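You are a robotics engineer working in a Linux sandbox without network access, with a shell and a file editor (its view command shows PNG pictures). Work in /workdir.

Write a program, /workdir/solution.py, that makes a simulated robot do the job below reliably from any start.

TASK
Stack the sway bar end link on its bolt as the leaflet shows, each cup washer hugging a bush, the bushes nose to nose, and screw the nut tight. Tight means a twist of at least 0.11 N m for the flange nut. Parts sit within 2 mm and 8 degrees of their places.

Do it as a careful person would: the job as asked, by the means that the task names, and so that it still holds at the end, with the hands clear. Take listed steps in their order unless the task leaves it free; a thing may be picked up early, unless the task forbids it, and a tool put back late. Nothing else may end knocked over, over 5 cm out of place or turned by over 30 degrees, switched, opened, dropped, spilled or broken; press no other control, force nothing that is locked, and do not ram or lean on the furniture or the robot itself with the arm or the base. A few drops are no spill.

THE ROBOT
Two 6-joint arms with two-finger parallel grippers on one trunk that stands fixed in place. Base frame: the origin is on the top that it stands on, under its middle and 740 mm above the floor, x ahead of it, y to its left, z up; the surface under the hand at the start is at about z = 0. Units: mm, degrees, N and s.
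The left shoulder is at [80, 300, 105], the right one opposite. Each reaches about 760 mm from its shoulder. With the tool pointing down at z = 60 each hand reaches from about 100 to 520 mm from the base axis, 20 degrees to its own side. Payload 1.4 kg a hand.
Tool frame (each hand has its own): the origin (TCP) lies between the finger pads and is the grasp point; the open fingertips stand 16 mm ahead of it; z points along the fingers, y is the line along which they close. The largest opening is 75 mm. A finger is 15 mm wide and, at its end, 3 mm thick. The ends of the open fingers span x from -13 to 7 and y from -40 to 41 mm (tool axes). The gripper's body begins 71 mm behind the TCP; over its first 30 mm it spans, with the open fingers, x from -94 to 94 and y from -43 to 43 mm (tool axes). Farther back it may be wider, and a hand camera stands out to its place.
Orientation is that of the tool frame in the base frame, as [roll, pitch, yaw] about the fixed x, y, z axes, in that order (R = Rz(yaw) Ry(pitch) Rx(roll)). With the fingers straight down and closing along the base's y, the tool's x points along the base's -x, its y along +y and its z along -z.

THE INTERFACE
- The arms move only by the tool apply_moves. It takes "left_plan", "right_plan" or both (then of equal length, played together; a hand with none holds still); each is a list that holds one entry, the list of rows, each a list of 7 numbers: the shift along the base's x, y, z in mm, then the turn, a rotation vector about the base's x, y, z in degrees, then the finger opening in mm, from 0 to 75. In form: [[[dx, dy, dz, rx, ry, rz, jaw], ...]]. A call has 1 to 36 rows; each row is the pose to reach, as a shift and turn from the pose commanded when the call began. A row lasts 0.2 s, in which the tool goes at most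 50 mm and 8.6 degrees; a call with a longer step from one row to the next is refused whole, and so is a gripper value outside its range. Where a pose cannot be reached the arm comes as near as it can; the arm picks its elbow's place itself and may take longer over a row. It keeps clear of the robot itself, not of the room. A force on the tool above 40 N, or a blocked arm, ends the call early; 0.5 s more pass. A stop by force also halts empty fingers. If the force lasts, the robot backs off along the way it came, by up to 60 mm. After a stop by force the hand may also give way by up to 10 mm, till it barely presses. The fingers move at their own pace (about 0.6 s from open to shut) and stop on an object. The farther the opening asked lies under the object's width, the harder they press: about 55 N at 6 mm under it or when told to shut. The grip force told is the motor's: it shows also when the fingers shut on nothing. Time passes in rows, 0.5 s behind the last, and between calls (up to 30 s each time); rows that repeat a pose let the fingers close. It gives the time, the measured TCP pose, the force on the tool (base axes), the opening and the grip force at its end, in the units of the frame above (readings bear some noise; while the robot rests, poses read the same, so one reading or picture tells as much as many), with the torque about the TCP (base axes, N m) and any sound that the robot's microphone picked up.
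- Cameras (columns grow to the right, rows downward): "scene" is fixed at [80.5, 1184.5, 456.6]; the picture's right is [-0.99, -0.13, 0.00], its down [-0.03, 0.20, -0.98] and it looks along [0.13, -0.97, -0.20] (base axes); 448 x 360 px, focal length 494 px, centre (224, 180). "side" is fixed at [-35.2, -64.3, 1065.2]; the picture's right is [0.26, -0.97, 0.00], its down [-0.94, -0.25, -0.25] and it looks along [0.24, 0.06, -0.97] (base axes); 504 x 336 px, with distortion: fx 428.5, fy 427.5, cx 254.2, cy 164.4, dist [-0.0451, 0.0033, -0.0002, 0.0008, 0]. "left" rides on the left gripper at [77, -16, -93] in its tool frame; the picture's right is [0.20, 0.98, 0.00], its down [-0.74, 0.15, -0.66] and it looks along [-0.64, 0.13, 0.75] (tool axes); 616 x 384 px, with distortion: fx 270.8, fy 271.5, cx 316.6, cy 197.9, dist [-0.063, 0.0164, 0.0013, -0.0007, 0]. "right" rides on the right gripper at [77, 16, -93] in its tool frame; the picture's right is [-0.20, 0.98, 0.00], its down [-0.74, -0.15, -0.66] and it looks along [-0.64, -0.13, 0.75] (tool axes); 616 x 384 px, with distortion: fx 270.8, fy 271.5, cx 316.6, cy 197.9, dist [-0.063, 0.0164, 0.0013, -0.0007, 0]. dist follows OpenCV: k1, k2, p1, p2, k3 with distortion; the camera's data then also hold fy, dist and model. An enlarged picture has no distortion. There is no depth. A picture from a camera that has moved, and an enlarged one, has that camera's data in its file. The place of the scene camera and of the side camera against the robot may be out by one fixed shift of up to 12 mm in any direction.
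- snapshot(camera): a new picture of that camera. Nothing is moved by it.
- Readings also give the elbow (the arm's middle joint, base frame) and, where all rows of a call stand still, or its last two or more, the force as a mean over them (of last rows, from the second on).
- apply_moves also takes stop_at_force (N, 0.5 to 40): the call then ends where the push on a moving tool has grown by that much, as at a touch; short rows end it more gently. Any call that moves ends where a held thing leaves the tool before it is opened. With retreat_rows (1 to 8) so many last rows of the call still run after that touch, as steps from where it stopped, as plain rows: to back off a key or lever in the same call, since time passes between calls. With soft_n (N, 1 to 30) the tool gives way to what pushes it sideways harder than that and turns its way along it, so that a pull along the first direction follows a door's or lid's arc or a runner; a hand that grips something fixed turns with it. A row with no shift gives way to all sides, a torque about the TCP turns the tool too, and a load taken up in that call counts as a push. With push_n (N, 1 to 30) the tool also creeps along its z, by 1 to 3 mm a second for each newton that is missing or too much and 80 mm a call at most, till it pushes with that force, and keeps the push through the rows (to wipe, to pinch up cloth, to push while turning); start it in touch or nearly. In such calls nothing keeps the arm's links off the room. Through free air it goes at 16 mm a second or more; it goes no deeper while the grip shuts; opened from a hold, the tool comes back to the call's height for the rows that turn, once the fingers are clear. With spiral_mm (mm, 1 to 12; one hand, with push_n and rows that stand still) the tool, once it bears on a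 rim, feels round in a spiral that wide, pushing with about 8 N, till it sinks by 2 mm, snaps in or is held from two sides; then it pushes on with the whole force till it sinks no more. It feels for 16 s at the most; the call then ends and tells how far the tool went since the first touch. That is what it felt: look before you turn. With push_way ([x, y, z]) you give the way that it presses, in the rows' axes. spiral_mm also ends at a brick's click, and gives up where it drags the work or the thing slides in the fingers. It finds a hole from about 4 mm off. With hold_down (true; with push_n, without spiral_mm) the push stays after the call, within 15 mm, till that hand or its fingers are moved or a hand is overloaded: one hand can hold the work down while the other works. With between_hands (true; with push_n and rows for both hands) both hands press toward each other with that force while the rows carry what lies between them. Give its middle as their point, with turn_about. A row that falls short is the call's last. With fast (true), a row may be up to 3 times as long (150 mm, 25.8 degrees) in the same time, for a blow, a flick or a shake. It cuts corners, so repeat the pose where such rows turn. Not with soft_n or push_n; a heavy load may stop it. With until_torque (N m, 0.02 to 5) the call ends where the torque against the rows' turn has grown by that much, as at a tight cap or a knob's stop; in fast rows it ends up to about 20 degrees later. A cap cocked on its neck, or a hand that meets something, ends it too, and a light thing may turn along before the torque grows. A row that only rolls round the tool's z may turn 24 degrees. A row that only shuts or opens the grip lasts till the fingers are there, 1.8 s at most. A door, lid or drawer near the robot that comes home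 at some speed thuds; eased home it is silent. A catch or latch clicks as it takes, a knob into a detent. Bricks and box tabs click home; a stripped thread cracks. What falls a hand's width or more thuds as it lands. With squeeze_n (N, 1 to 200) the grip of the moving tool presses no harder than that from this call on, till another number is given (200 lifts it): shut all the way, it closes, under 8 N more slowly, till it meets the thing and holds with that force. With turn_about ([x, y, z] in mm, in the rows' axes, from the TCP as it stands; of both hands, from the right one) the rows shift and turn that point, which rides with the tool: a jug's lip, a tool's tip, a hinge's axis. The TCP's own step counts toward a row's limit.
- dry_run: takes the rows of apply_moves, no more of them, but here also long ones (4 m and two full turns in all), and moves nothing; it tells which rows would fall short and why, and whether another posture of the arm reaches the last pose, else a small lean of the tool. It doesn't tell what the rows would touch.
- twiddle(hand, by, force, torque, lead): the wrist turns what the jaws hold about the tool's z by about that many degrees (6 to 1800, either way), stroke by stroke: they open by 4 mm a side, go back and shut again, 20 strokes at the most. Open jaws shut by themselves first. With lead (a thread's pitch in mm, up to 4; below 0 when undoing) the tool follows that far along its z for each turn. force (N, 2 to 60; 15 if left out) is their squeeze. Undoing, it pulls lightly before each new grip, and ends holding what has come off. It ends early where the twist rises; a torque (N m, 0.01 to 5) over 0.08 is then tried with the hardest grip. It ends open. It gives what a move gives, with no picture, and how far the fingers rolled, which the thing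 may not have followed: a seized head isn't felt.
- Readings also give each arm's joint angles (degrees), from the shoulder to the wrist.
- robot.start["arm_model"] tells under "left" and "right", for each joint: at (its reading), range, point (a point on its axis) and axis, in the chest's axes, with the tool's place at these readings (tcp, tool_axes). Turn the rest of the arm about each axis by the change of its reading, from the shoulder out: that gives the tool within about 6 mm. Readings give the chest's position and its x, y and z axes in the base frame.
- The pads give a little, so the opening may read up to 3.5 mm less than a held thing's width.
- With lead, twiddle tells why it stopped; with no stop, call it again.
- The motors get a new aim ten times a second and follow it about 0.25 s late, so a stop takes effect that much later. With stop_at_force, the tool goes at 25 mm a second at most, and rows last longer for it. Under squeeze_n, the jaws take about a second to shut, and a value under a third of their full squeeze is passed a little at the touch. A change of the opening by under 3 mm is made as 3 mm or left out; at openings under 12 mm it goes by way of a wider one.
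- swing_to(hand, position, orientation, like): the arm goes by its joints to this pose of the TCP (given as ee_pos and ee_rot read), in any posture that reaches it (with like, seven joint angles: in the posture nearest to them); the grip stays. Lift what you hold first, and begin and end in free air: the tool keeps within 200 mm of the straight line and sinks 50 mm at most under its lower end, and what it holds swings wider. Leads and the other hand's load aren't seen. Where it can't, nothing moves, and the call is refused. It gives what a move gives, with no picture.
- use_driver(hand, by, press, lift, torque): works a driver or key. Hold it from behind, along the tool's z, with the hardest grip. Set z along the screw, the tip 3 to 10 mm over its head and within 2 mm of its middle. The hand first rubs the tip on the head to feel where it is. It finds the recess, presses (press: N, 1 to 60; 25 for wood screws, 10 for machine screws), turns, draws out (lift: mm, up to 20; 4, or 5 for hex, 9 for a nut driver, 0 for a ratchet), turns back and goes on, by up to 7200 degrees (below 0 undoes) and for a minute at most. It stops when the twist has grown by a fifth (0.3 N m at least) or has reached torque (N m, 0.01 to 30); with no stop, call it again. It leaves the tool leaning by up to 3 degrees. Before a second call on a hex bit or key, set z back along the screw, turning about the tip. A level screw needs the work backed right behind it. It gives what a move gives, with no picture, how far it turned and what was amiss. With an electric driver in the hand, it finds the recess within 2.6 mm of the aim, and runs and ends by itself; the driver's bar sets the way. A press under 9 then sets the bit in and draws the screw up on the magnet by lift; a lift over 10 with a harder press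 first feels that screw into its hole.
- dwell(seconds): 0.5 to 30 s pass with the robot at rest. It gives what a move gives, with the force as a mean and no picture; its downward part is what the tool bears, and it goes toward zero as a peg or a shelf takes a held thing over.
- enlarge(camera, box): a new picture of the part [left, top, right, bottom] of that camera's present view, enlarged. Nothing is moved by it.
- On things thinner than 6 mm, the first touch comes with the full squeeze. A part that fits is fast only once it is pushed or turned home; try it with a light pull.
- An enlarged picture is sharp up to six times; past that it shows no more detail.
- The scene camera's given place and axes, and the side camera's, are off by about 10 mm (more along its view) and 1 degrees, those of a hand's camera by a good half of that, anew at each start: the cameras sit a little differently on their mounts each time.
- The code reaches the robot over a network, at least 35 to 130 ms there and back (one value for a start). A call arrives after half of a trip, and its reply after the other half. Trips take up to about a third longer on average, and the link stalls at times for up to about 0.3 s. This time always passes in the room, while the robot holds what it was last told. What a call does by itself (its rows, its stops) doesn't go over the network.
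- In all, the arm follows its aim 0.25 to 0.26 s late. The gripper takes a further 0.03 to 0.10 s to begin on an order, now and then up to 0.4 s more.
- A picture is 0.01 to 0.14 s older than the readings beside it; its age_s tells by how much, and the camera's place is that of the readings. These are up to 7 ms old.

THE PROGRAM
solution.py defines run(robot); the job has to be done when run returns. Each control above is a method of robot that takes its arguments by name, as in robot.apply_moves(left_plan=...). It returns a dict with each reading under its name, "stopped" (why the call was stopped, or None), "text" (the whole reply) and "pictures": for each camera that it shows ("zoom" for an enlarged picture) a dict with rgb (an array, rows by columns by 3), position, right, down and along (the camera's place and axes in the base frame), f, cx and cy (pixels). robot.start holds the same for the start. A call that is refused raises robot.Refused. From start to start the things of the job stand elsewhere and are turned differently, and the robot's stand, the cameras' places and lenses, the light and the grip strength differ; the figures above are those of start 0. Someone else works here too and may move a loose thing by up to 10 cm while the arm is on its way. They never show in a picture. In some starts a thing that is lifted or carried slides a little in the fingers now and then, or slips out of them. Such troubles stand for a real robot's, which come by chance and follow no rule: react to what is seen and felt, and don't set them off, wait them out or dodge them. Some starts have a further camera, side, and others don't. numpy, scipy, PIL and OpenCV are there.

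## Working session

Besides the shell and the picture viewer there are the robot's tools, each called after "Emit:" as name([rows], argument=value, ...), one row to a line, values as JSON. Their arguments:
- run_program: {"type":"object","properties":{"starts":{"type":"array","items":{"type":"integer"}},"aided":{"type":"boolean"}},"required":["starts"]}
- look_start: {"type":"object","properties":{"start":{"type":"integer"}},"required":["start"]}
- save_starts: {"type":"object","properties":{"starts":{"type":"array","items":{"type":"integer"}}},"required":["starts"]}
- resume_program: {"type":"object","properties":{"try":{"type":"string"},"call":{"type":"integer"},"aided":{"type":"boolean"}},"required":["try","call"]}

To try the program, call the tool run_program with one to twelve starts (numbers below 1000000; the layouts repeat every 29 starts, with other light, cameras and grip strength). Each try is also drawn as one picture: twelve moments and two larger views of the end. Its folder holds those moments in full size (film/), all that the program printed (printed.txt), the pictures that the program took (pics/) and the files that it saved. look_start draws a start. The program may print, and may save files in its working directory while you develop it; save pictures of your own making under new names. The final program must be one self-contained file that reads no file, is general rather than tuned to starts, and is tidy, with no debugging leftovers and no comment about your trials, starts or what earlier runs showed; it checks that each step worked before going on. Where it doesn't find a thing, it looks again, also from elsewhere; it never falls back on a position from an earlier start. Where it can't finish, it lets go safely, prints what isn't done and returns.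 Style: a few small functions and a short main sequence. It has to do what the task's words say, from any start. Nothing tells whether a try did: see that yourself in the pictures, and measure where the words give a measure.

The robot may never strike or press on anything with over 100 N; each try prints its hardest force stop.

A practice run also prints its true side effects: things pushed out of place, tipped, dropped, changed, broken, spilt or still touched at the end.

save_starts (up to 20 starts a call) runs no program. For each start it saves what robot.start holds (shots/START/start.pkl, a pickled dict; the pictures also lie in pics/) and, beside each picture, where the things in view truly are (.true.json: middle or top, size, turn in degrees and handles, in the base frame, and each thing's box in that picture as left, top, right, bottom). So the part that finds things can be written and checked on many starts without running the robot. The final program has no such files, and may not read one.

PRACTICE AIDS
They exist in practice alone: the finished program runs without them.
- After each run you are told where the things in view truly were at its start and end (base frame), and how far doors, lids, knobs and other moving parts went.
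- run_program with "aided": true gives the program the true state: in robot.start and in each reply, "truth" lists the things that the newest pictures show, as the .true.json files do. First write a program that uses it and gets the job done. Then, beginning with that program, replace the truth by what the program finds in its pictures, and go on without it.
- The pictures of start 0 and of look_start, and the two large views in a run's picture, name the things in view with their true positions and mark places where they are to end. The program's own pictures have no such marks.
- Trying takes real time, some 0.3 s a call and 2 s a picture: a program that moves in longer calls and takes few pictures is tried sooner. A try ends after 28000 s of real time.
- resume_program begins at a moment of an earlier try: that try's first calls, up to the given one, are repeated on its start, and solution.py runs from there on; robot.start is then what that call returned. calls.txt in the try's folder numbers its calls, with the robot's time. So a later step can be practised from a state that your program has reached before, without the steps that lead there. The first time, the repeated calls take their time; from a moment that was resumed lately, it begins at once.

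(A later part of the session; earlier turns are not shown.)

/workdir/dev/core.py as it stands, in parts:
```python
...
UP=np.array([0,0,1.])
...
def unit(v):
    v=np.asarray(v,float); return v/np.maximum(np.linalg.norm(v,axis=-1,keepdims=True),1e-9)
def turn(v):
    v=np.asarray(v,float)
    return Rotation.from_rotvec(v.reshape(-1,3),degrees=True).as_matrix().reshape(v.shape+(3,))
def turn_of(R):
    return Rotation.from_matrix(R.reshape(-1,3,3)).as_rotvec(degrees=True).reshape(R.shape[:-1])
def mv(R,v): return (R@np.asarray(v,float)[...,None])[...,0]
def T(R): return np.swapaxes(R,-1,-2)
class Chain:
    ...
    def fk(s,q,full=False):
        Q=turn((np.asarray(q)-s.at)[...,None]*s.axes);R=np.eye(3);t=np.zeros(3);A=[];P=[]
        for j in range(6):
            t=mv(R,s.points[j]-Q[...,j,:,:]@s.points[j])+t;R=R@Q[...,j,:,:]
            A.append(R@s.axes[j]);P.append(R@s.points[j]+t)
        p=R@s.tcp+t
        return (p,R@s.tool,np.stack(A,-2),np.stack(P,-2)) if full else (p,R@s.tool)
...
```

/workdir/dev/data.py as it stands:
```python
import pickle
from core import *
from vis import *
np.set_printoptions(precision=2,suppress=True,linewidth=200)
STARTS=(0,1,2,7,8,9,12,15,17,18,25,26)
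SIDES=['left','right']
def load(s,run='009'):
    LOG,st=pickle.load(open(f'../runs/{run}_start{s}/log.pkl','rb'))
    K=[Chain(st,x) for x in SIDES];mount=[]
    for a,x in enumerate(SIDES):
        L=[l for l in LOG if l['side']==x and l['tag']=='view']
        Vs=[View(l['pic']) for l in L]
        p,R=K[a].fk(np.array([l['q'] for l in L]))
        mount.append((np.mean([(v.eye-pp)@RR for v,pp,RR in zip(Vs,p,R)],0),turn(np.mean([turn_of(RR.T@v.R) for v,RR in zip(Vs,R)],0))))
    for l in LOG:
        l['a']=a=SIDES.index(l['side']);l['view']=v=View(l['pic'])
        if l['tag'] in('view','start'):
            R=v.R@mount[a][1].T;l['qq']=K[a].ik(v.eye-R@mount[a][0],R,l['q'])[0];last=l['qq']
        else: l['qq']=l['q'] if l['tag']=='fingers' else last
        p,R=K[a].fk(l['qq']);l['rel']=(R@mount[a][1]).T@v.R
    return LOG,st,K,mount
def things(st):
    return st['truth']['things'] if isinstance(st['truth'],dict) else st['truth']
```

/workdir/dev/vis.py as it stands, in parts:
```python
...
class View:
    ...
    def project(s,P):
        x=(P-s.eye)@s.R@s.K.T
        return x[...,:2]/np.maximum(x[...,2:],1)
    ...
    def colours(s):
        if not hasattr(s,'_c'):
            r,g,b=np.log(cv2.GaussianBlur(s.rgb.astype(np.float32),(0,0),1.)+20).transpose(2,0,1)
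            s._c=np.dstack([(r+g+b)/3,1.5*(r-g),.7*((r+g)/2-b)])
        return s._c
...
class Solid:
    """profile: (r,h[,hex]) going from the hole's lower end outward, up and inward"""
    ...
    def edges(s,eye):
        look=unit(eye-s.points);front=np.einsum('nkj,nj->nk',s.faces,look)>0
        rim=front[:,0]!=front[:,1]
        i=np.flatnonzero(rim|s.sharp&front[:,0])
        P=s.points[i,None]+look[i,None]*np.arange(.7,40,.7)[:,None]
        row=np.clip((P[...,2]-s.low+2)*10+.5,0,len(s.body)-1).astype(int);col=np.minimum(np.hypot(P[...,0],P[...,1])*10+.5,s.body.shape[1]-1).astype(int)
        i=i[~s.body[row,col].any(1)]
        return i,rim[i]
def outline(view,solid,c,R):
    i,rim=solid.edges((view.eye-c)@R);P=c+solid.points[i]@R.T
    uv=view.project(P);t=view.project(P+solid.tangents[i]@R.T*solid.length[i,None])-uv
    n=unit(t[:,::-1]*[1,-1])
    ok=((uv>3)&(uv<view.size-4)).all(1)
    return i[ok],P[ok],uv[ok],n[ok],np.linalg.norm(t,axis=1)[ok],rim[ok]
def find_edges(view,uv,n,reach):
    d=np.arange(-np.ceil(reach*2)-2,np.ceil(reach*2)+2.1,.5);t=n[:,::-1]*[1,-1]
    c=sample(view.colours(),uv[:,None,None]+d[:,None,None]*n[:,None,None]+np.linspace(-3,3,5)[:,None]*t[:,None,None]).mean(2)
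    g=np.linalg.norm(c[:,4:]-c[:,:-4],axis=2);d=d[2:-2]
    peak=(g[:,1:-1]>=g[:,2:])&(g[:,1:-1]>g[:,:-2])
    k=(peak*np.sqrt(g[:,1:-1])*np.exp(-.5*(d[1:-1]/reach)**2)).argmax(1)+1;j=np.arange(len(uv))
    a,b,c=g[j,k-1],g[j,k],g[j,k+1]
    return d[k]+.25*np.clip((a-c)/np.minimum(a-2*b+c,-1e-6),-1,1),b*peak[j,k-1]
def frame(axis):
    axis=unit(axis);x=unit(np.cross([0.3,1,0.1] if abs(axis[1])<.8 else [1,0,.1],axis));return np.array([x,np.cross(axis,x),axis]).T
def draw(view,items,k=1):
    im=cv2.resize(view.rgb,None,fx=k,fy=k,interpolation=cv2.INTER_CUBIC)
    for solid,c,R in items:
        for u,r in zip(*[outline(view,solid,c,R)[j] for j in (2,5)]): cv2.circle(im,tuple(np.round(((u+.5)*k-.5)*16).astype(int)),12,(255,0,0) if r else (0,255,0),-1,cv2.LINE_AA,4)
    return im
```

```bash
cd /workdir/dev && cat > cal2.py <<'E'
from data import *
import time,sys
def grav(k,q):
    p,R,A,P=k.fk(q,True);hand=p+R@[-30,0,-120]
    g=np.cross(A,hand[...,None,:]-P)[...,2]
    g[...,:3]+=np.cross(A[...,:3,:],((P[...,2,:]+P[...,3,:])/2)[...,None,:]-P[...,:3,:])[...,2]
    g[...,1]+=np.cross(A[...,1,:],P[...,2,:]-P[...,1,:])[...,2]*.7
    return g/np.array([300,600,400,100,100,100])
def poses(x,L,K,mount):
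    C=np.zeros((len(L),3));Rr=np.zeros((len(L),3,3))
    for a in (0,1):
        I=[i for i,l in enumerate(L) if l['a']==a];y=x.reshape(2,-1)[a]
        if not I: continue
        for i in I:
            if 'g' not in L[i]: L[i]['g']=grav(K[a],L[i]['qq'])
        q=np.array([L[i]['qq']+y[:6]+y[12:18]*L[i]['g']+y[18:24]*np.tanh(L[i]['g']*8) for i in I])
        p,R=K[a].fk(q);C[I]=p+R@(mount[a][0]+y[6:9]);Rr[I]=R@turn(y[9:12])@mount[a][1]
    return C,Rr
def pairs(s):
    I=[];J=[];A=[];B=[]
    for i,j,a,b in pickle.load(open(f'/tmp/m{s}.pkl','rb')):
        if len(a)<15: continue
        E,inl=cv2.findEssentialMat(a[:,:2]/a[:,2:],b[:,:2]/b[:,2:],np.eye(3),cv2.RANSAC,.99,.8/271,200)
        if inl is None or inl.sum()<13: continue
        k=np.flatnonzero(inl.ravel());I+=[i]*len(k);J+=[j]*len(k);A.append(a[k]);B.append(b[k])
    return np.array(I),np.array(J),np.vstack(A),np.vstack(B)
def fit(L,K,mount,PP,pr,x0=None):
    I,J,A,B=PP;pr=np.tile(pr,2);x=np.zeros(48);x0=np.zeros(48) if x0 is None else x0
    cnt=np.bincount(I*100+J);pw=1/np.sqrt(1+cnt[I*100+J]/30)
    def errs(x):
        C,R=poses(x,L,K,mount);a=mv(R[I],A);b=mv(R[J],B);t=unit(C[J]-C[I]);na=np.cross(t,a);nb=np.cross(t,b)
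        return (na*b).sum(1)/np.sqrt((na**2+nb**2).sum(1)+1e-4)*271
    act=np.flatnonzero(pr>.01)
    for s in (20,10,5,2,1,.7,.5,.5,.4,.4):
        e=errs(x);w=pw/np.sqrt(1+(e/s)**2)/s
        Jm=np.array([(errs(x+.01*np.eye(48)[k])-e)/.01*w for k in act]).T
        x[act]-=np.linalg.solve(Jm.T@Jm+np.diag(pr[act]**-2.),Jm.T@(e*w)+(x-x0)[act]/pr[act]**2)
    e=np.abs(errs(x));cov=np.linalg.inv(Jm.T@Jm+np.diag(pr[act]**-2.))
    return x,np.median(e),(e<1).mean(),np.sqrt(np.diag(cov))
if __name__=='__main__':
  for s in STARTS:
    LOG,st,K,mount=load(s);L=[l for l in LOG if l['tag']=='view'];t=time.time();PP=pairs(s)
    b=[2]*6+[5]*3+[.5]*3;out=[]
    for pr in (b+[1e-3]*12,b+[1e-3]+[1]*5+[1e-3]*6,b+[1e-3]+[1]*5+[1e-3]+[1]*5):
        x,m,f,sd=fit(L,K,mount,PP,np.array(pr));out.append(x)
        print(s,len(PP[0]),round(m,3),round(f,2),end=' | ')
    print();print(out[0].reshape(2,-1)[:,:12]);print(out[2].reshape(2,-1)[:,12:])
    if s==0:print(sd)
    pickle.dump(out,open(f'/tmp/x{s}.pkl','wb'))
E
time python cal2.py
```

```text
0 4790 0.369 0.87 | 0 4790 0.259 0.93 | 0 4790 0.225 0.94 | 
[[  0.1    0.47   0.8   -0.08   0.09  -0.36   8.88  -3.05 -14.8   -0.15  -0.57   0.05]
 [ -0.39   0.46   0.56   1.04  -1.57  -2.85   1.35  -1.    -5.45  -0.13  -0.13  -0.15]]
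[[ 0.   -0.07 -1.28 -0.89 -2.91  0.21  0.    0.08  0.14 -0.58  0.3   0.5 ]
 [ 0.   -0.8  -0.41 -0.64 -2.62  0.22  0.    0.18 -0.14 -1.01  0.33  0.2 ]]
[0.06 0.12 0.94 0.89 0.02 0.48 0.41 1.12 0.6  0.03 0.05 0.47 0.1  0.17 0.09 0.26 0.99 0.05 0.9  0.89 0.05 0.15 0.05 0.12 0.94 0.87 0.01 0.48 0.25 1.01 0.37 0.02 0.03 0.48 0.06 0.16 0.05 0.2  0.98
 0.03 0.9  0.87 0.04 0.14]
1 4779 0.324 0.91 | 1 4779 0.233 0.94 | 1 4779 0.217 0.94 | 
[[ 1.74  0.18  0.69 -2.51  3.29 -2.79 -2.59 -4.42 -3.08  0.13 -0.15  0.28]
 [-0.59  0.62  0.55 -0.49  1.21 -2.32 10.8  -4.22 -9.98  0.15 -0.09 -0.02]]
[[ 0.   -0.08 -2.09 -0.42 -2.71  0.25  0.   -0.12  0.57 -0.74  0.16  0.17]
 [ 0.   -0.2  -1.25 -0.3  -1.54  0.21  0.    0.45  0.42 -0.31  0.15  0.27]]
2 7108 0.338 0.91 | 2 7108 0.247 0.95 | 2 7108 0.219 0.95 | 
[[  1.91   0.34   0.7   -2.8   -0.12  -0.61   2.81  -6.08   0.06   0.58   0.05   0.15]
 [ -1.22   0.76   0.5    1.96   1.81  -0.17  -0.74   3.02 -11.15   0.38  -0.51  -0.07]]
[[ 0.   -0.57 -0.67 -0.24 -2.23  0.49  0.    0.16  0.02 -0.21  0.31  0.16]
 [ 0.   -0.23 -1.18 -0.56 -3.09  0.17  0.    0.11  0.2  -1.31  0.4   0.1 ]]
7 5286 0.345 0.88 | 7 5286 0.257 0.93 | 7 5286 0.226 0.94 | 
[[ 1.94  0.79 -0.06 -6.08 -2.75 -0.2  -4.02  4.4  -0.12 -0.11 -0.38 -0.07]
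 [-4.53  0.92  0.73  1.58 -0.78  3.18 -3.46 -4.4   2.31  0.29  0.35  0.29]]
[[ 0.   -0.83  0.44 -0.48 -2.59  0.11  0.   -0.   -0.35  1.62  0.28  0.41]
 [ 0.   -0.31 -0.84 -0.9  -3.59  0.01  0.   -0.   -0.13 -1.05  0.32  0.33]]
8 7196 0.334 0.91 | 8 7196 0.227 0.96 | 8 7196 0.2 0.96 | 
[[-1.36  0.99  0.36  0.21 -1.47  8.04 -1.13 -7.93 -7.52 -0.34 -0.08 -0.33]
 [ 1.5   0.83  0.01 -1.21  2.33  0.01  1.25 -2.37  2.79  0.02  0.77  0.05]]
[[ 0.   -0.2  -0.96 -1.   -2.61  0.28  0.    0.11  0.06 -0.55  0.25  0.24]
 [ 0.   -0.91  0.21 -0.59 -3.02  0.34  0.    0.09 -0.3  -0.81  0.33  0.14]]
9 6158 0.354 0.91 | 9 6158 0.244 0.96 | 9 6158 0.208 0.96 | 
[[ -1.01   0.59  -0.05  -0.13  -0.92  -0.23   5.    -7.11 -11.26  -0.18  -0.06   0.16]
 [  1.63   0.14   0.87  -3.46   1.44  -0.34  -6.2   -2.79  -3.89  -0.28   0.5    0.02]]
[[ 0.   -0.91 -0.01 -0.35 -2.92  0.22  0.    0.11 -0.19 -0.88  0.33  0.24]
 [ 0.   -0.37 -0.51 -0.54 -1.5   0.34  0.   -0.3  -0.09  0.46  0.15  0.25]]
12 4461 0.302 0.92 | 12 4461 0.215 0.94 | 12 4461 0.197 0.94 | 
[[ 0.17  0.51  1.01  0.24  0.68 -1.67  1.41 -3.17 -0.92  0.13  0.14  0.17]
 [ 0.19  1.02  0.73  0.17  0.47 -2.2   1.94  4.87  6.44  1.07  0.03 -0.23]]
[[ 0.   -0.06 -1.62 -0.26 -1.83  0.09  0.    0.07  0.37 -0.5   0.15 -0.02]
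 [ 0.    0.13 -1.49 -0.83 -2.46  0.12  0.    0.15  0.32 -0.9   0.15  0.53]]
15 4420 0.346 0.88 | 15 4420 0.259 0.95 | 15 4420 0.221 0.96 | 
[[ 0.22  0.23  0.36  2.41  0.11  2.02 -3.17  0.63  2.33  0.27  0.38 -0.13]
 [ 0.27  0.2   0.81  1.16  0.14 -0.21 -8.12  8.63  2.08  0.17  0.46 -0.21]]
[[ 0.   -0.76 -0.34 -0.6  -3.25  0.05  0.    0.05 -0.16 -1.49  0.35  0.14]
 [ 0.    0.11 -0.97 -0.97 -1.58  0.29  0.   -0.14  0.04 -0.27  0.33  0.1 ]]
17 5850 0.38 0.87 | 17 5850 0.232 0.95 | 17 5850 0.212 0.96 | 
[[  0.62   0.28   0.77  -0.54  -0.7   -2.46   2.16  -7.71 -10.92  -0.29  -0.07   0.3 ]
 [ -1.03   0.5    0.53   2.71  -2.14   2.83  -4.38  -0.29   1.24   0.13   0.58   0.17]]
[[ 0.   -0.34 -1.29 -0.69 -2.69  0.14  0.    0.12  0.13 -0.52  0.33  0.34]
 [ 0.   -0.86  0.27 -0.91 -2.57  0.17  0.    0.07 -0.45 -1.71  0.21  0.14]]
18 6539 0.372 0.88 | 18 6539 0.281 0.94 | 18 6539 0.242 0.95 | 
[[-0.76 -0.16  1.27  3.14  0.66  2.4   3.52 -1.88 -0.23  0.27  0.03 -0.12]
 [ 1.61 -0.09  0.28  1.35  1.77 -1.39  2.59  4.76  4.98  0.32 -0.08 -0.18]]
[[ 0.    0.41 -1.84 -1.15 -3.18  0.47  0.   -0.13  0.22 -0.81  0.41  0.59]
 [ 0.   -0.51 -0.76 -0.38 -3.   -0.03  0.    0.07  0.04 -0.98  0.3   0.19]]
25 6223 0.39 0.85 | 25 6223 0.274 0.94 | 25 6223 0.245 0.94 | 
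[[  0.92   0.5    0.03   0.66  -0.08   0.91   4.4   -6.65   0.07   0.08  -0.58   0.07]
 [ -1.32   0.94  -0.06   4.48  -1.51  -3.15  -2.11  -1.32 -11.46  -0.56   0.92  -0.18]]
[[ 0.   -0.21 -1.55 -0.28 -2.09  0.18  0.    0.07  0.44 -1.19  0.25  0.12]
 [ 0.   -0.6  -0.39 -0.63 -4.1   0.16  0.    0.04 -0.07 -1.64  0.45  0.34]]
26 7226 0.345 0.91 | 26 7226 0.26 0.95 | 26 7226 0.233 0.96 | 
[[-1.51  0.31  0.78  0.64  1.83 -0.8  -7.44  1.26 -1.04 -0.04  0.73  0.04]
 [ 2.48  0.44  0.21 -4.31 -0.04 -1.97 -2.94 -0.34 -0.82 -0.36 -0.01 -0.13]]
[[ 0.    0.01 -1.64 -0.67 -2.59  0.29  0.    0.11  0.37 -0.99  0.27  0.18]
 [ 0.   -0.49 -0.65 -0.23 -2.98  0.27  0.   -0.12  0.12  0.43  0.37  0.27]]
real	0m39.004s
user	0m53.275s
sys	0m0.412s
```

```bash
cd /workdir/dev && python - <<'E'
from data import *
from cal2 import poses
ims=[]
for s,names in ((2,None),(15,None),(1,None),(8,None)):
    LOG,st,K,mount=load(s);x=pickle.load(open(f'/tmp/x{s}.pkl','rb'))[2]
    L=[l for l in LOG if l['tag']=='part'];C,R=poses(x,L,K,mount)
    seen=set()
    for l,c,r in zip(L,C,R):
        t=l['thing'];key=(t['name'],t['tilt'])
        if key in seen: continue
        seen.add(key)
        v=View(l['pic'],c,r);u=v.project(np.array(t['centre'],float))
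        im=v.rgb.copy();cv2.drawMarker(im,tuple(u.astype(int)),(255,0,0),cv2.MARKER_CROSS,10)
        u=np.clip(u,[0,0],v.size).astype(int);im=np.pad(im,((100,100),(100,100),(0,0)))[u[1]:u[1]+200,u[0]:u[0]+200].copy()
        cv2.putText(im,f"{s} {t['name'][:8]} {t['tilt']}",(2,12),0,.45,(255,255,255));ims.append(im)
while len(ims)%8: ims.append(ims[0]*0)
cv2.imwrite('m.png',np.vstack([np.hstack(ims[i:i+8]) for i in range(0,len(ims),8)])[:,:,::-1])
print(L[0]['thing'])
E
```

```text
{'name': 'cup washer', 'centre': [169.0, 174.0, 27.0], 'size': [34.0, 33.0, 6.0], 'yaw': -86.0, 'tilt': 0, 'foot_top_z': [24.0, 30.0]}
```

View /workdir/dev/m.png

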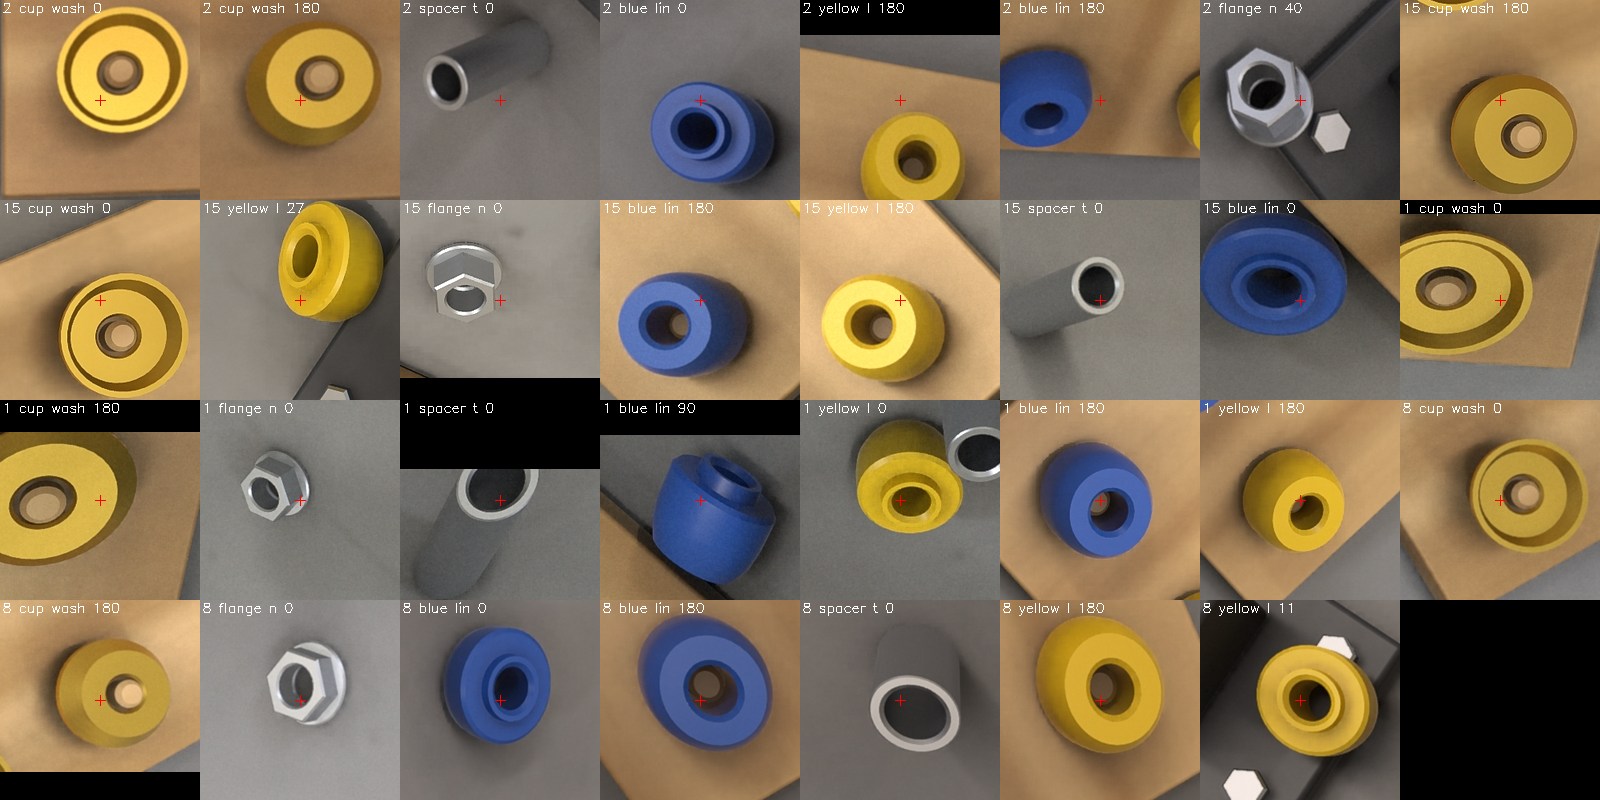

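```bash
cd /workdir/dev && cat > fit.py <<'E'
from vis import *
SOLIDS={
 'washer':Solid([(6,-3),(13,-3),(16.75,2),(16.75,3),(15.6,3),(12.5,-.7),(6,-.7)]),
 'bush':Solid([(5.2,-8.3),(6.4,-9.5),(11.4,-9.5),(13,-6),(14,-2),(14.1,3),(12.6,6),(8.1,6),(8.1,9.5),(6.4,9.5),(5.2,8.3)]),
 'tube':Solid([(5.25,-21.6),(6.1,-22.5),(8,-22.5),(8,22.5),(6.1,22.5),(5.25,21.6)]),
 'nut':Solid([(5.15,-6),(11.15,-6),(11.15,-3.75),(8.5,-2.7),(8.5,6),(5.15,6)],hexed=(3,4))}
def field(view):
    """edge strength and doubled direction at half size"""
    if not hasattr(view,'_f'):
        c=cv2.resize(view.colours(),None,fx=.5,fy=.5,interpolation=cv2.INTER_AREA)
        gx,gy=cv2.Sobel(c,-1,1,0,scale=1/4),cv2.Sobel(c,-1,0,1,scale=1/4)
        m=(gx*gx+gy*gy).sum(2)
        view._f=cv2.GaussianBlur(np.dstack([(gx*gx-gy*gy).sum(2),2*(gx*gy).sum(2)])/(m+.06**2)[...,None],(0,0),1.)
    return view._f
def slide(view,solid,c,R,span):
    """best shift of the outline within span mm; returns score, centre"""
    i,rim=solid.edges((view.eye-c)@R);P=c+solid.points[i]@R.T
    uv=view.project(P);t=view.project(P+solid.tangents[i]@R.T*solid.length[i,None])-uv
    k=view.K[0,0]/((c-view.eye)@view.R[:,2]);s=int(span*k/2);ln=np.linalg.norm(t,axis=1)/k;t=unit(t)
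    ij=np.round(uv/2-.25).astype(int);lo=ij.min(0);size=ij.max(0)-lo+1
    stamp=np.zeros((size[1],size[0],2),np.float32);np.add.at(stamp,tuple((ij-lo).T[::-1]),ln[:,None]*np.c_[t[:,1]**2-t[:,0]**2,-2*t[:,0]*t[:,1]])
    F=cv2.warpAffine(field(view),np.c_[np.eye(2),s-lo].astype(float),tuple(size+2*s))
    _,best,_,at=cv2.minMaxLoc(cv2.matchTemplate(F,stamp,cv2.TM_CCORR))
    ray=view.ray(view.project(c)+2*(np.array(at)-s))
    return best/np.sqrt(ln.sum()),view.eye+ray*np.linalg.norm(c-view.eye)
def refine(views,solid,c,R,steps=(1.6,1.2,.9,.7,.5,.4,.3,.3,.25,.25),stiff=(.03,.02)):
    c0,R0=c,R
    for mm in steps:
        H=np.diag(np.repeat(np.square(stiff),3));b=H@np.r_[c0-c,turn_of(R0@R.T)];score=total=0
        for v in views:
            i,P,uv,n,ln,rim=outline(v,solid,c,R)
            if len(i)<20: continue
            k=v.K[0,0]/((c-v.eye)@v.R[:,2]);reach=max(1.2,mm*k);d,g=find_edges(v,uv,n,reach)
            sure=g*g/(g*g+.05**2);w=ln/k*sure/(1+(2*d/reach)**2)
            dP=np.concatenate([np.broadcast_to(np.eye(3)[:,None],(3,len(P),3)),np.radians(np.cross(np.eye(3)[:,None],P-c))])
            J=((v.project(P+.01*dP)-uv)*n).sum(2)*100/k
            H=H+J*w@J.T;b=b+J*w@d/k
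            score+=(ln/k*sure*np.exp(-.5*(d/reach*1.5)**2)).sum();total+=ln.sum()/k
        x=np.linalg.solve(H,b);c=c+x[:3];R=turn(x[3:])@R
    return score,total,c,R
def lies(shape):
    out=[frame(UP),frame(-UP)]
    for tilt,n in ((28,7),(90,16),(152,7)):
        out+=[turn([0,0,360*k/n])@turn([0,tilt,0]) for k in range(n)]
    return [R@turn([0,0,s]) for R in out for s in ((0,20,40) if shape=='nut' else (0,))]
def recognise(view,spot,shapes,span=15):
    found=[]
    for shape in shapes:
        S=SOLIDS[shape];tries=[]
        for k,R in enumerate(lies(shape)):
            ray=unit(spot-view.eye);z=4-(S.points@R[2]).min()+(17 if shape=='washer' else 0)
            s,c=slide(view,S,view.eye+ray*(z-view.eye[2])/ray[2],R,span);tries.append((s*(1.15 if abs(R[2,2])>.99 else 1),k,c,R))
        for s,k,c,R in sorted(tries,reverse=True)[:5]:
            a,b,c,R=refine([view],S,c,R);found.append((a-.35*b,a/max(b,1),shape,c,R))
    return sorted(found,key=lambda f:-f[0])
E
cat > t_fit.py <<'E'
from data import *
from fit import *
from cal2 import poses
import time,sys
cv2.setNumThreads(1)
SH={'cup washer':'washer','blue link bush':'bush','yellow link bush':'bush','spacer tube':'tube','flange nut':'nut'}
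for s in map(int,sys.argv[1:]):
    LOG,st,K,mount=load(s);x=pickle.load(open(f'/tmp/x{s}.pkl','rb'))[1]
    L=[l for l in LOG if l['tag']=='part'];C,R=poses(x,L,K,mount);out=[];t0=time.time()
    for l,c,r in zip(L,C,R):
        t=l['thing'];v=View(l['pic'],c,r);sh=SH[t['name']];P=np.array(t['centre'],float)
        F=recognise(v,P,[sh],22);a,f,_,cc,RR=F[0];tilt=np.degrees(np.arccos(RR[2,2]))
        if sh=='tube':tilt=min(tilt,180-tilt)
        out.append(((cc-c)@r,r.T@RR,f,tilt))
        if abs(tilt-t['tilt'])>6 or f<.5: print(s,len(out)-1,t['name'],t['tilt'],round(tilt),round(a),round(f,2),cc-P,v.project(cc).round())
    pickle.dump(out,open(f'/tmp/p{s}.pkl','wb'));print(s,len(L),time.time()-t0,np.median([o[2] for o in out]))
E
export OMP_NUM_THREADS=1; (python t_fit.py 0 1 2 7 8 9 > /tmp/a.txt & python t_fit.py 12 15 17 18 25 26 > /tmp/b.txt; wait); cat /tmp/a.txt /tmp/b.txt
```

```text
0 3 cup washer 0 1 44 0.47 [-4.44 -1.54 -5.88] [286. 173.]
0 4 yellow link bush 82 91 8 0.39 [-4.32 -3.97 -6.92] [279. 187.]
0 7 cup washer 0 2 55 0.5 [-5.46 -0.24 -2.02] [325. 186.]
0 11 cup washer 0 175 -6 0.33 [-2.54  1.51 -3.5 ] [239. 201.]
0 20 5.161545515060425 0.5835372962155474
1 0 cup washer 0 1 55 0.49 [11.05  4.93  0.91] [377.  76.]
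1 2 cup washer 0 0 59 0.5 [9.8  3.87 1.52] [359.  78.]
1 6 blue link bush 90 92 30 0.5 [1.18 4.02 0.22] [336.  81.]
1 11 cup washer 0 144 95 0.64 [8.34 3.28 6.84] [327. 273.]
1 20 4.976122856140137 0.5727014968581048
2 2 cup washer 0 1 53 0.49 [  5.25 -10.43  -1.47] [380. 205.]
2 5 cup washer 0 1 50 0.49 [  3.23 -10.34  -3.66] [381. 202.]
2 8 cup washer 0 0 32 0.43 [  0.25 -11.21  -1.61] [384. 136.]
2 9 blue link bush 0 2 48 0.49 [ -4.37 -12.6   13.06] [350. 142.]
2 15 flange nut 40 170 31 0.53 [-3.29 -5.36 -8.29] [380. 130.]
2 20 4.712884426116943 0.5982504096694483
7 1 cup washer 0 33 -52 0.2 [  6.95 -19.27   6.24] [447. 207.]
7 2 cup washer 180 175 -15 0.3 [  8.5  -19.75   8.09] [418. 198.]
7 4 cup washer 0 4 33 0.44 [ 19.9  -19.23 -13.7 ] [408. 191.]
7 5 cup washer 180 31 -65 0.17 [  9.76 -22.22  -7.54] [428. 182.]
7 6 flange nut 0 89 -18 0.23 [15.68 -7.14  3.29] [562. 223.]
7 7 cup washer 0 24 0 0.35 [ 20.66 -13.53  -3.25] [175.  77.]
7 10 cup washer 0 29 -2 0.34 [  1.41 -17.66  -5.74] [632. 246.]
7 11 blue link bush 0 27 -20 0.28 [-19.07  -9.1    9.12] [388. 242.]
7 12 yellow link bush 180 147 11 0.39 [ -8.55 -22.1  -11.36] [392. 178.]
7 13 yellow link bush 0 25 -13 0.3 [-22.08 -15.02   6.84] [398. 169.]
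7 16 blue link bush 0 25 -24 0.28 [-18.61  -8.39   5.95] [274. 148.]
7 17 blue link bush 180 160 2 0.36 [ -9.33 -15.5  -18.66] [270. 179.]
7 18 yellow link bush 0 6 0 0.35 [-10.47 -22.86  -9.28] [268. 196.]
7 19 yellow link bush 180 157 -7 0.32 [ -5.6  -20.88 -19.7 ] [260. 174.]
7 20 5.016881227493286 0.3491347489605951
8 4 cup washer 0 162 90 0.68 [-2.92 -4.67 -5.63] [253. 324.]
8 8 cup washer 0 179 35 0.48 [-2.5  -6.73  4.39] [366. 291.]
8 13 blue link bush 0 7 34 0.45 [ 1.74  2.17 -4.31] [302. 188.]
8 15 yellow link bush 11 31 37 0.46 [ 4.13 -3.13 -4.5 ] [321. 201.]
8 16 flange nut 0 4 32 0.48 [  3.2    2.01 -15.39] [330. 178.]
8 20 4.905717611312866 0.5883814047849093
9 0 cup washer 0 1 61 0.49 [-1.32  1.12  0.31] [285. 215.]
9 4 blue link bush 12 7 32 0.45 [-4.45  3.65  6.78] [316. 205.]
9 6 spacer tube 0 3 3 0.36 [ 2.29  4.58 -6.93] [332. 203.]
9 7 cup washer 0 1 50 0.47 [-1.37  3.05 -3.07] [299. 188.]
9 10 cup washer 0 0 54 0.48 [-3.09  0.66 -2.96] [370. 162.]
9 12 cup washer 0 176 83 0.68 [-2.3   2.74 -8.67] [345. 184.]
9 13 blue link bush 12 6 11 0.39 [-1.8   3.96 -1.99] [319. 213.]
9 19 yellow link bush 0 1 44 0.49 [ 2.84 -1.46  6.14] [317.  86.]
9 20 4.639009952545166 0.5647098123291401
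12 6 blue link bush 0 91 26 0.52 [-6.24  0.56  2.1 ] [301. 196.]
12 8 cup washer 0 16 69 0.53 [-3.43  3.69 -0.06] [371. 207.]
12 9 cup washer 0 0 45 0.45 [-4.13  2.44  4.18] [302. 258.]
12 14 yellow link bush 0 1 44 0.48 [-10.6   -1.91   8.22] [334. 202.]
12 20 5.175373792648315 0.5977769543645742
15 2 cup washer 0 145 47 0.49 [-11.58   3.09  -8.1 ] [220. 222.]
15 4 cup washer 0 152 79 0.61 [-10.48   2.2   -8.69] [231. 218.]
15 13 blue link bush 0 2 50 0.49 [-8.82  4.07  4.82] [273. 192.]
15 15 yellow link bush 27 26 23 0.42 [-12.96   0.51   5.55] [314. 189.]
15 20 4.931666612625122 0.6346344408313886
17 0 cup washer 0 1 55 0.48 [-5.82 -1.48 -1.09] [360. 156.]
17 4 cup washer 0 150 81 0.61 [-4.46 -1.89 -4.53] [324. 177.]
17 7 cup washer 0 1 46 0.47 [-6.53 -3.2  -0.96] [327. 155.]
17 20 4.756124973297119 0.622526973622172
18 6 yellow link bush 31 30 34 0.5 [-13.84   2.2    0.79] [213. 195.]
18 8 flange nut 0 3 30 0.47 [-10.07   0.8  -12.38] [216. 215.]
18 9 cup washer 0 6 24 0.49 [-10.39  -1.34  -5.31] [204. 394.]
18 11 blue link bush 0 19 72 0.55 [-5.46  2.35  4.93] [366. 203.]
18 15 yellow link bush 31 31 -4 0.33 [-12.27   3.06  -3.28] [351. 186.]
18 17 blue link bush 0 18 72 0.54 [-6.55  2.23  3.7 ] [276. 261.]
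18 20 4.686977863311768 0.5724616601018389
25 3 cup washer 0 2 60 0.5 [-4.92 -6.66  5.12] [297. 215.]
25 5 cup washer 0 3 56 0.5 [-8.17 -7.26  4.94] [304. 212.]
25 13 spacer tube 90 88 -22 0.23 [-12.39 -11.29  -1.98] [374. 248.]
25 19 spacer tube 90 87 -8 0.3 [-12.2    2.04  -3.42] [346. 349.]
25 20 4.669029712677002 0.5329376487150776
26 0 cup washer 0 1 49 0.47 [-0.51  6.52  2.71] [316. 163.]
26 4 cup washer 0 158 85 0.6 [-2.1   5.78 -2.07] [288. 119.]
26 5 cup washer 0 1 62 0.5 [-0.84  6.91  3.54] [269. 136.]
26 7 cup washer 0 3 29 0.42 [-1.36  7.04  2.29] [231. 225.]
26 12 yellow link bush 0 1 50 0.5 [ 2.08  6.16 10.75] [246. 180.]
26 15 flange nut 0 5 37 0.5 [ 16.82   6.52 -12.17] [193. 168.]
26 17 blue link bush 180 165 -1 0.35 [20.14  2.78 -9.44] [421. 156.]
26 19 blue link bush 0 2 35 0.48 [ 6.43  6.48 -1.02] [247.  46.]
26 20 4.875344514846802 0.5431805688988811
```

```bash
cd /workdir/dev && cat > show.py <<'E'
from data import *
from fit import *
import sys
SH={'cup washer':'washer','blue link bush':'bush','yellow link bush':'bush','spacer tube':'tube','flange nut':'nut'}
def crop(v,S,c,R,n=400,mm=42):
    k=n/mm/(v.K[0,0]/((c-v.eye)@v.R[:,2]));u=(v.project(c)*k).astype(int);im=np.pad(draw(v,[(S,c,R)],k),((n,n),(n,n),(0,0)));u=np.clip(u,0,v.size*k).astype(int)+n//2;return im[u[1]:u[1]+n,u[0]:u[0]+n].copy()
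def sheet(ims,cols):
    ims=list(ims);h=max(i.shape[0] for i in ims);w=max(i.shape[1] for i in ims);ims=[np.pad(i,((0,h-i.shape[0]),(0,w-i.shape[1]),(0,0))) for i in ims]
    while len(ims)%cols: ims.append(ims[0]*0)
    cv2.imwrite('/workdir/dev/m.png',np.vstack([np.hstack(ims[i:i+cols]) for i in range(0,len(ims),cols)])[:,:,::-1])
if __name__=='__main__':
    ims=[]
    for a in sys.argv[1:]:
        s,k=map(int,a.split(':'));LOG=load(s)[0];l=[l for l in LOG if l['tag']=='part'][k];c,R,f,_=pickle.load(open(f'/tmp/p{s}.pkl','rb'))[k];v=l['view']
        ims.append(crop(v,SOLIDS[SH[l['thing']['name']]],v.eye+v.R@c,v.R@R))
    sheet(ims,4)
E
python show.py 1:0 17:0 26:4 1:6 15:15 15:13 7:13 8:16
```

```text
(no output)
```

View /workdir/dev/m.png

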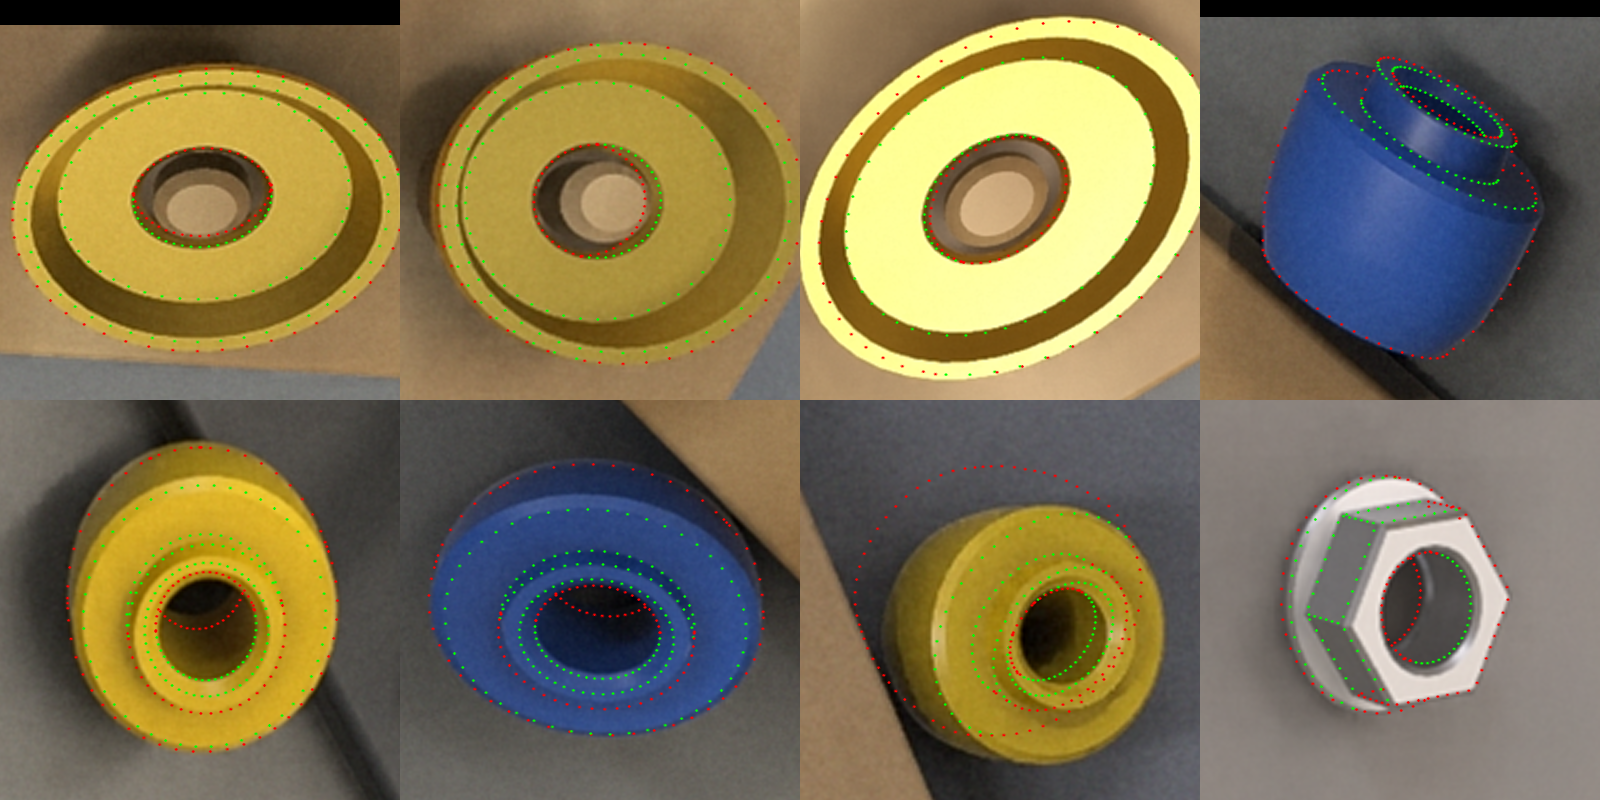

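```bash
cd /workdir/dev && cat > dims2.py <<'E'
from show import *
import fit
cv2.setNumThreads(1)
M={'washer':(lambda p:Solid([(p[0],p[7]),(p[1],p[7]),(16.75,p[2]),(16.75,p[3]),(p[4],p[3]),(p[5],p[6]),(p[0],p[6])]),[6,13,2.2,3,14.9,12.4,-.7,-3],[1,1,1,.3,1,1,1,.3]),
 'bush':(lambda p:Solid([(p[0],p[10]+p[1]),(p[0]+p[1],p[10]),(p[2],p[10]),(p[3],-5),(p[4],0),(14,p[5]),(p[6],p[7]),(p[8],p[7]),(p[9],p[11]),(p[0]+p[1],p[11]),(p[0],p[11]-p[1])]),[5.3,1.1,11.4,13,13.9,4.6,13,5.6,8.1,7.8,-9.5,9.5],[1]*10+[.3,.3]),
 'tube':(lambda p:Solid([(p[0],-p[2]+p[1]),(p[0]+p[1],-p[2]),(8,-p[2]),(8,p[2]),(p[0]+p[1],p[2]),(p[0],p[2]-p[1])]),[5.3,.9,22.5],[1,1,1]),
 'nut':(lambda p:Solid([(p[0],p[4]),(p[1],p[4]),(p[1],p[2]),(8.5,p[3]),(8.5,p[5]),(p[0]+p[6],p[5]),(p[0],p[5]-p[6])],hexed=(3,4)),[5.15,11.15,-4.2,-2.7,-6,6,.5],[1,1,1,1,.3,.3,1])}
OBS={k:[] for k in M}
for s in STARTS:
    LOG=load(s)[0];L=[l for l in LOG if l['tag']=='part']
    for l,(c,R,f,tilt) in zip(L,pickle.load(open(f'/tmp/p{s}.pkl','rb'))):
        v=l['view'];u=v.project(v.eye+v.R@c)
        if abs(tilt-l['thing']['tilt'])<4 and f>.42 and (u>70).all() and (u<v.size-70).all(): OBS[SH[l['thing']['name']]].append([v,v.eye+v.R@c,v.R@R])
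ims=[]
for key in sys.argv[1:]:
    f,p,sd=M[key];p=np.array(p,float);p0=p.copy();obs=OBS[key];n=len(p)
    for it,mm in enumerate((.7,.6,.5,.4,.4,.3,.3,.3,.25,.25,.25,.25)):
        S=f(p);SS=[f(p+1e-5*np.eye(n)[j]) for j in range(n)];H=np.diag(np.array(sd)**-2.)*.5;b=H@(p0-p);fr=[]
        for o in obs:
            v=o[0];a,t,o[1],o[2]=refine([v],S,o[1],o[2],(mm,mm));c,R=o[1:];fr.append(a/t)
            i,P,uv,nn,ln,rim=outline(v,S,c,R);k=v.K[0,0]/((c-v.eye)@v.R[:,2]);reach=max(1.2,mm*k);d,g=find_edges(v,uv,nn,reach)
            w=ln/k*g*g/(g*g+.05**2)/(1+(2*d/reach)**2)
            dP=np.concatenate([np.broadcast_to(np.eye(3)[:,None],(3,len(P),3)),np.radians(np.cross(np.eye(3)[:,None],P-c)),[(S2.points[i]-S.points[i])@R.T/1e-5 if len(S2.points)==len(S.points) else 0*P for S2 in SS]])
            J=((v.project(P+.01*dP)-uv)*nn).sum(2)*100/k;A=J*w@J.T;B=J*w@d/k;Ai=np.linalg.inv(A[:6,:6]+1e-4*np.eye(6))
            H+=A[6:,6:]-A[6:,:6]@Ai@A[:6,6:];b+=B[6:]-A[6:,:6]@Ai@B[:6]
        p+=np.linalg.solve(H,b)
    print(key,len(obs),p,np.percentile(fr,[10,50,90]));print(f(p).profile.round(2).tolist())
    ims+=[crop(o[0],S,o[1],o[2]) for o in obs[1::max(1,len(obs)//4)][:4]]
sheet(ims,4)
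E
export OMP_NUM_THREADS=1; time python dims2.py washer bush tube nut
```

```text
washer 79 [ 6.   13.16  2.92  2.98 14.95 12.78 -0.41 -3.07] [0.76 0.86 0.94]
[[6.0, -3.07], [13.16, -3.07], [16.75, 2.92], [16.75, 2.98], [14.95, 2.98], [12.78, -0.41], [6.0, -0.41]]
bush 61 [ 5.12  1.27 11.41 13.45 13.83  5.32 13.05  6.62  8.15  7.82 -9.73  9.48] [0.71 0.77 0.87]
[[5.12, -8.46], [6.39, -9.73], [11.41, -9.73], [13.45, -5.0], [13.83, 0.0], [14.0, 5.32], [13.05, 6.62], [8.15, 6.62], [7.82, 9.48], [6.39, 9.48], [5.12, 8.2]]
tube 18 [ 5.42  0.84 22.4 ] [0.58 0.65 0.72]
[[5.42, -21.56], [6.26, -22.4], [8.0, -22.4], [8.0, 22.4], [6.26, 22.4], [5.42, 21.56]]
nut 19 [ 5.46 11.1  -4.96 -3.53 -5.17  5.31  0.02] [0.62 0.67 0.78]
[[5.46, -5.17], [11.1, -5.17], [11.1, -4.96], [8.5, -3.53], [8.5, 5.31], [5.48, 5.31], [5.46, 5.3]]
real	0m20.195s
user	0m19.652s
sys	0m0.509s
```

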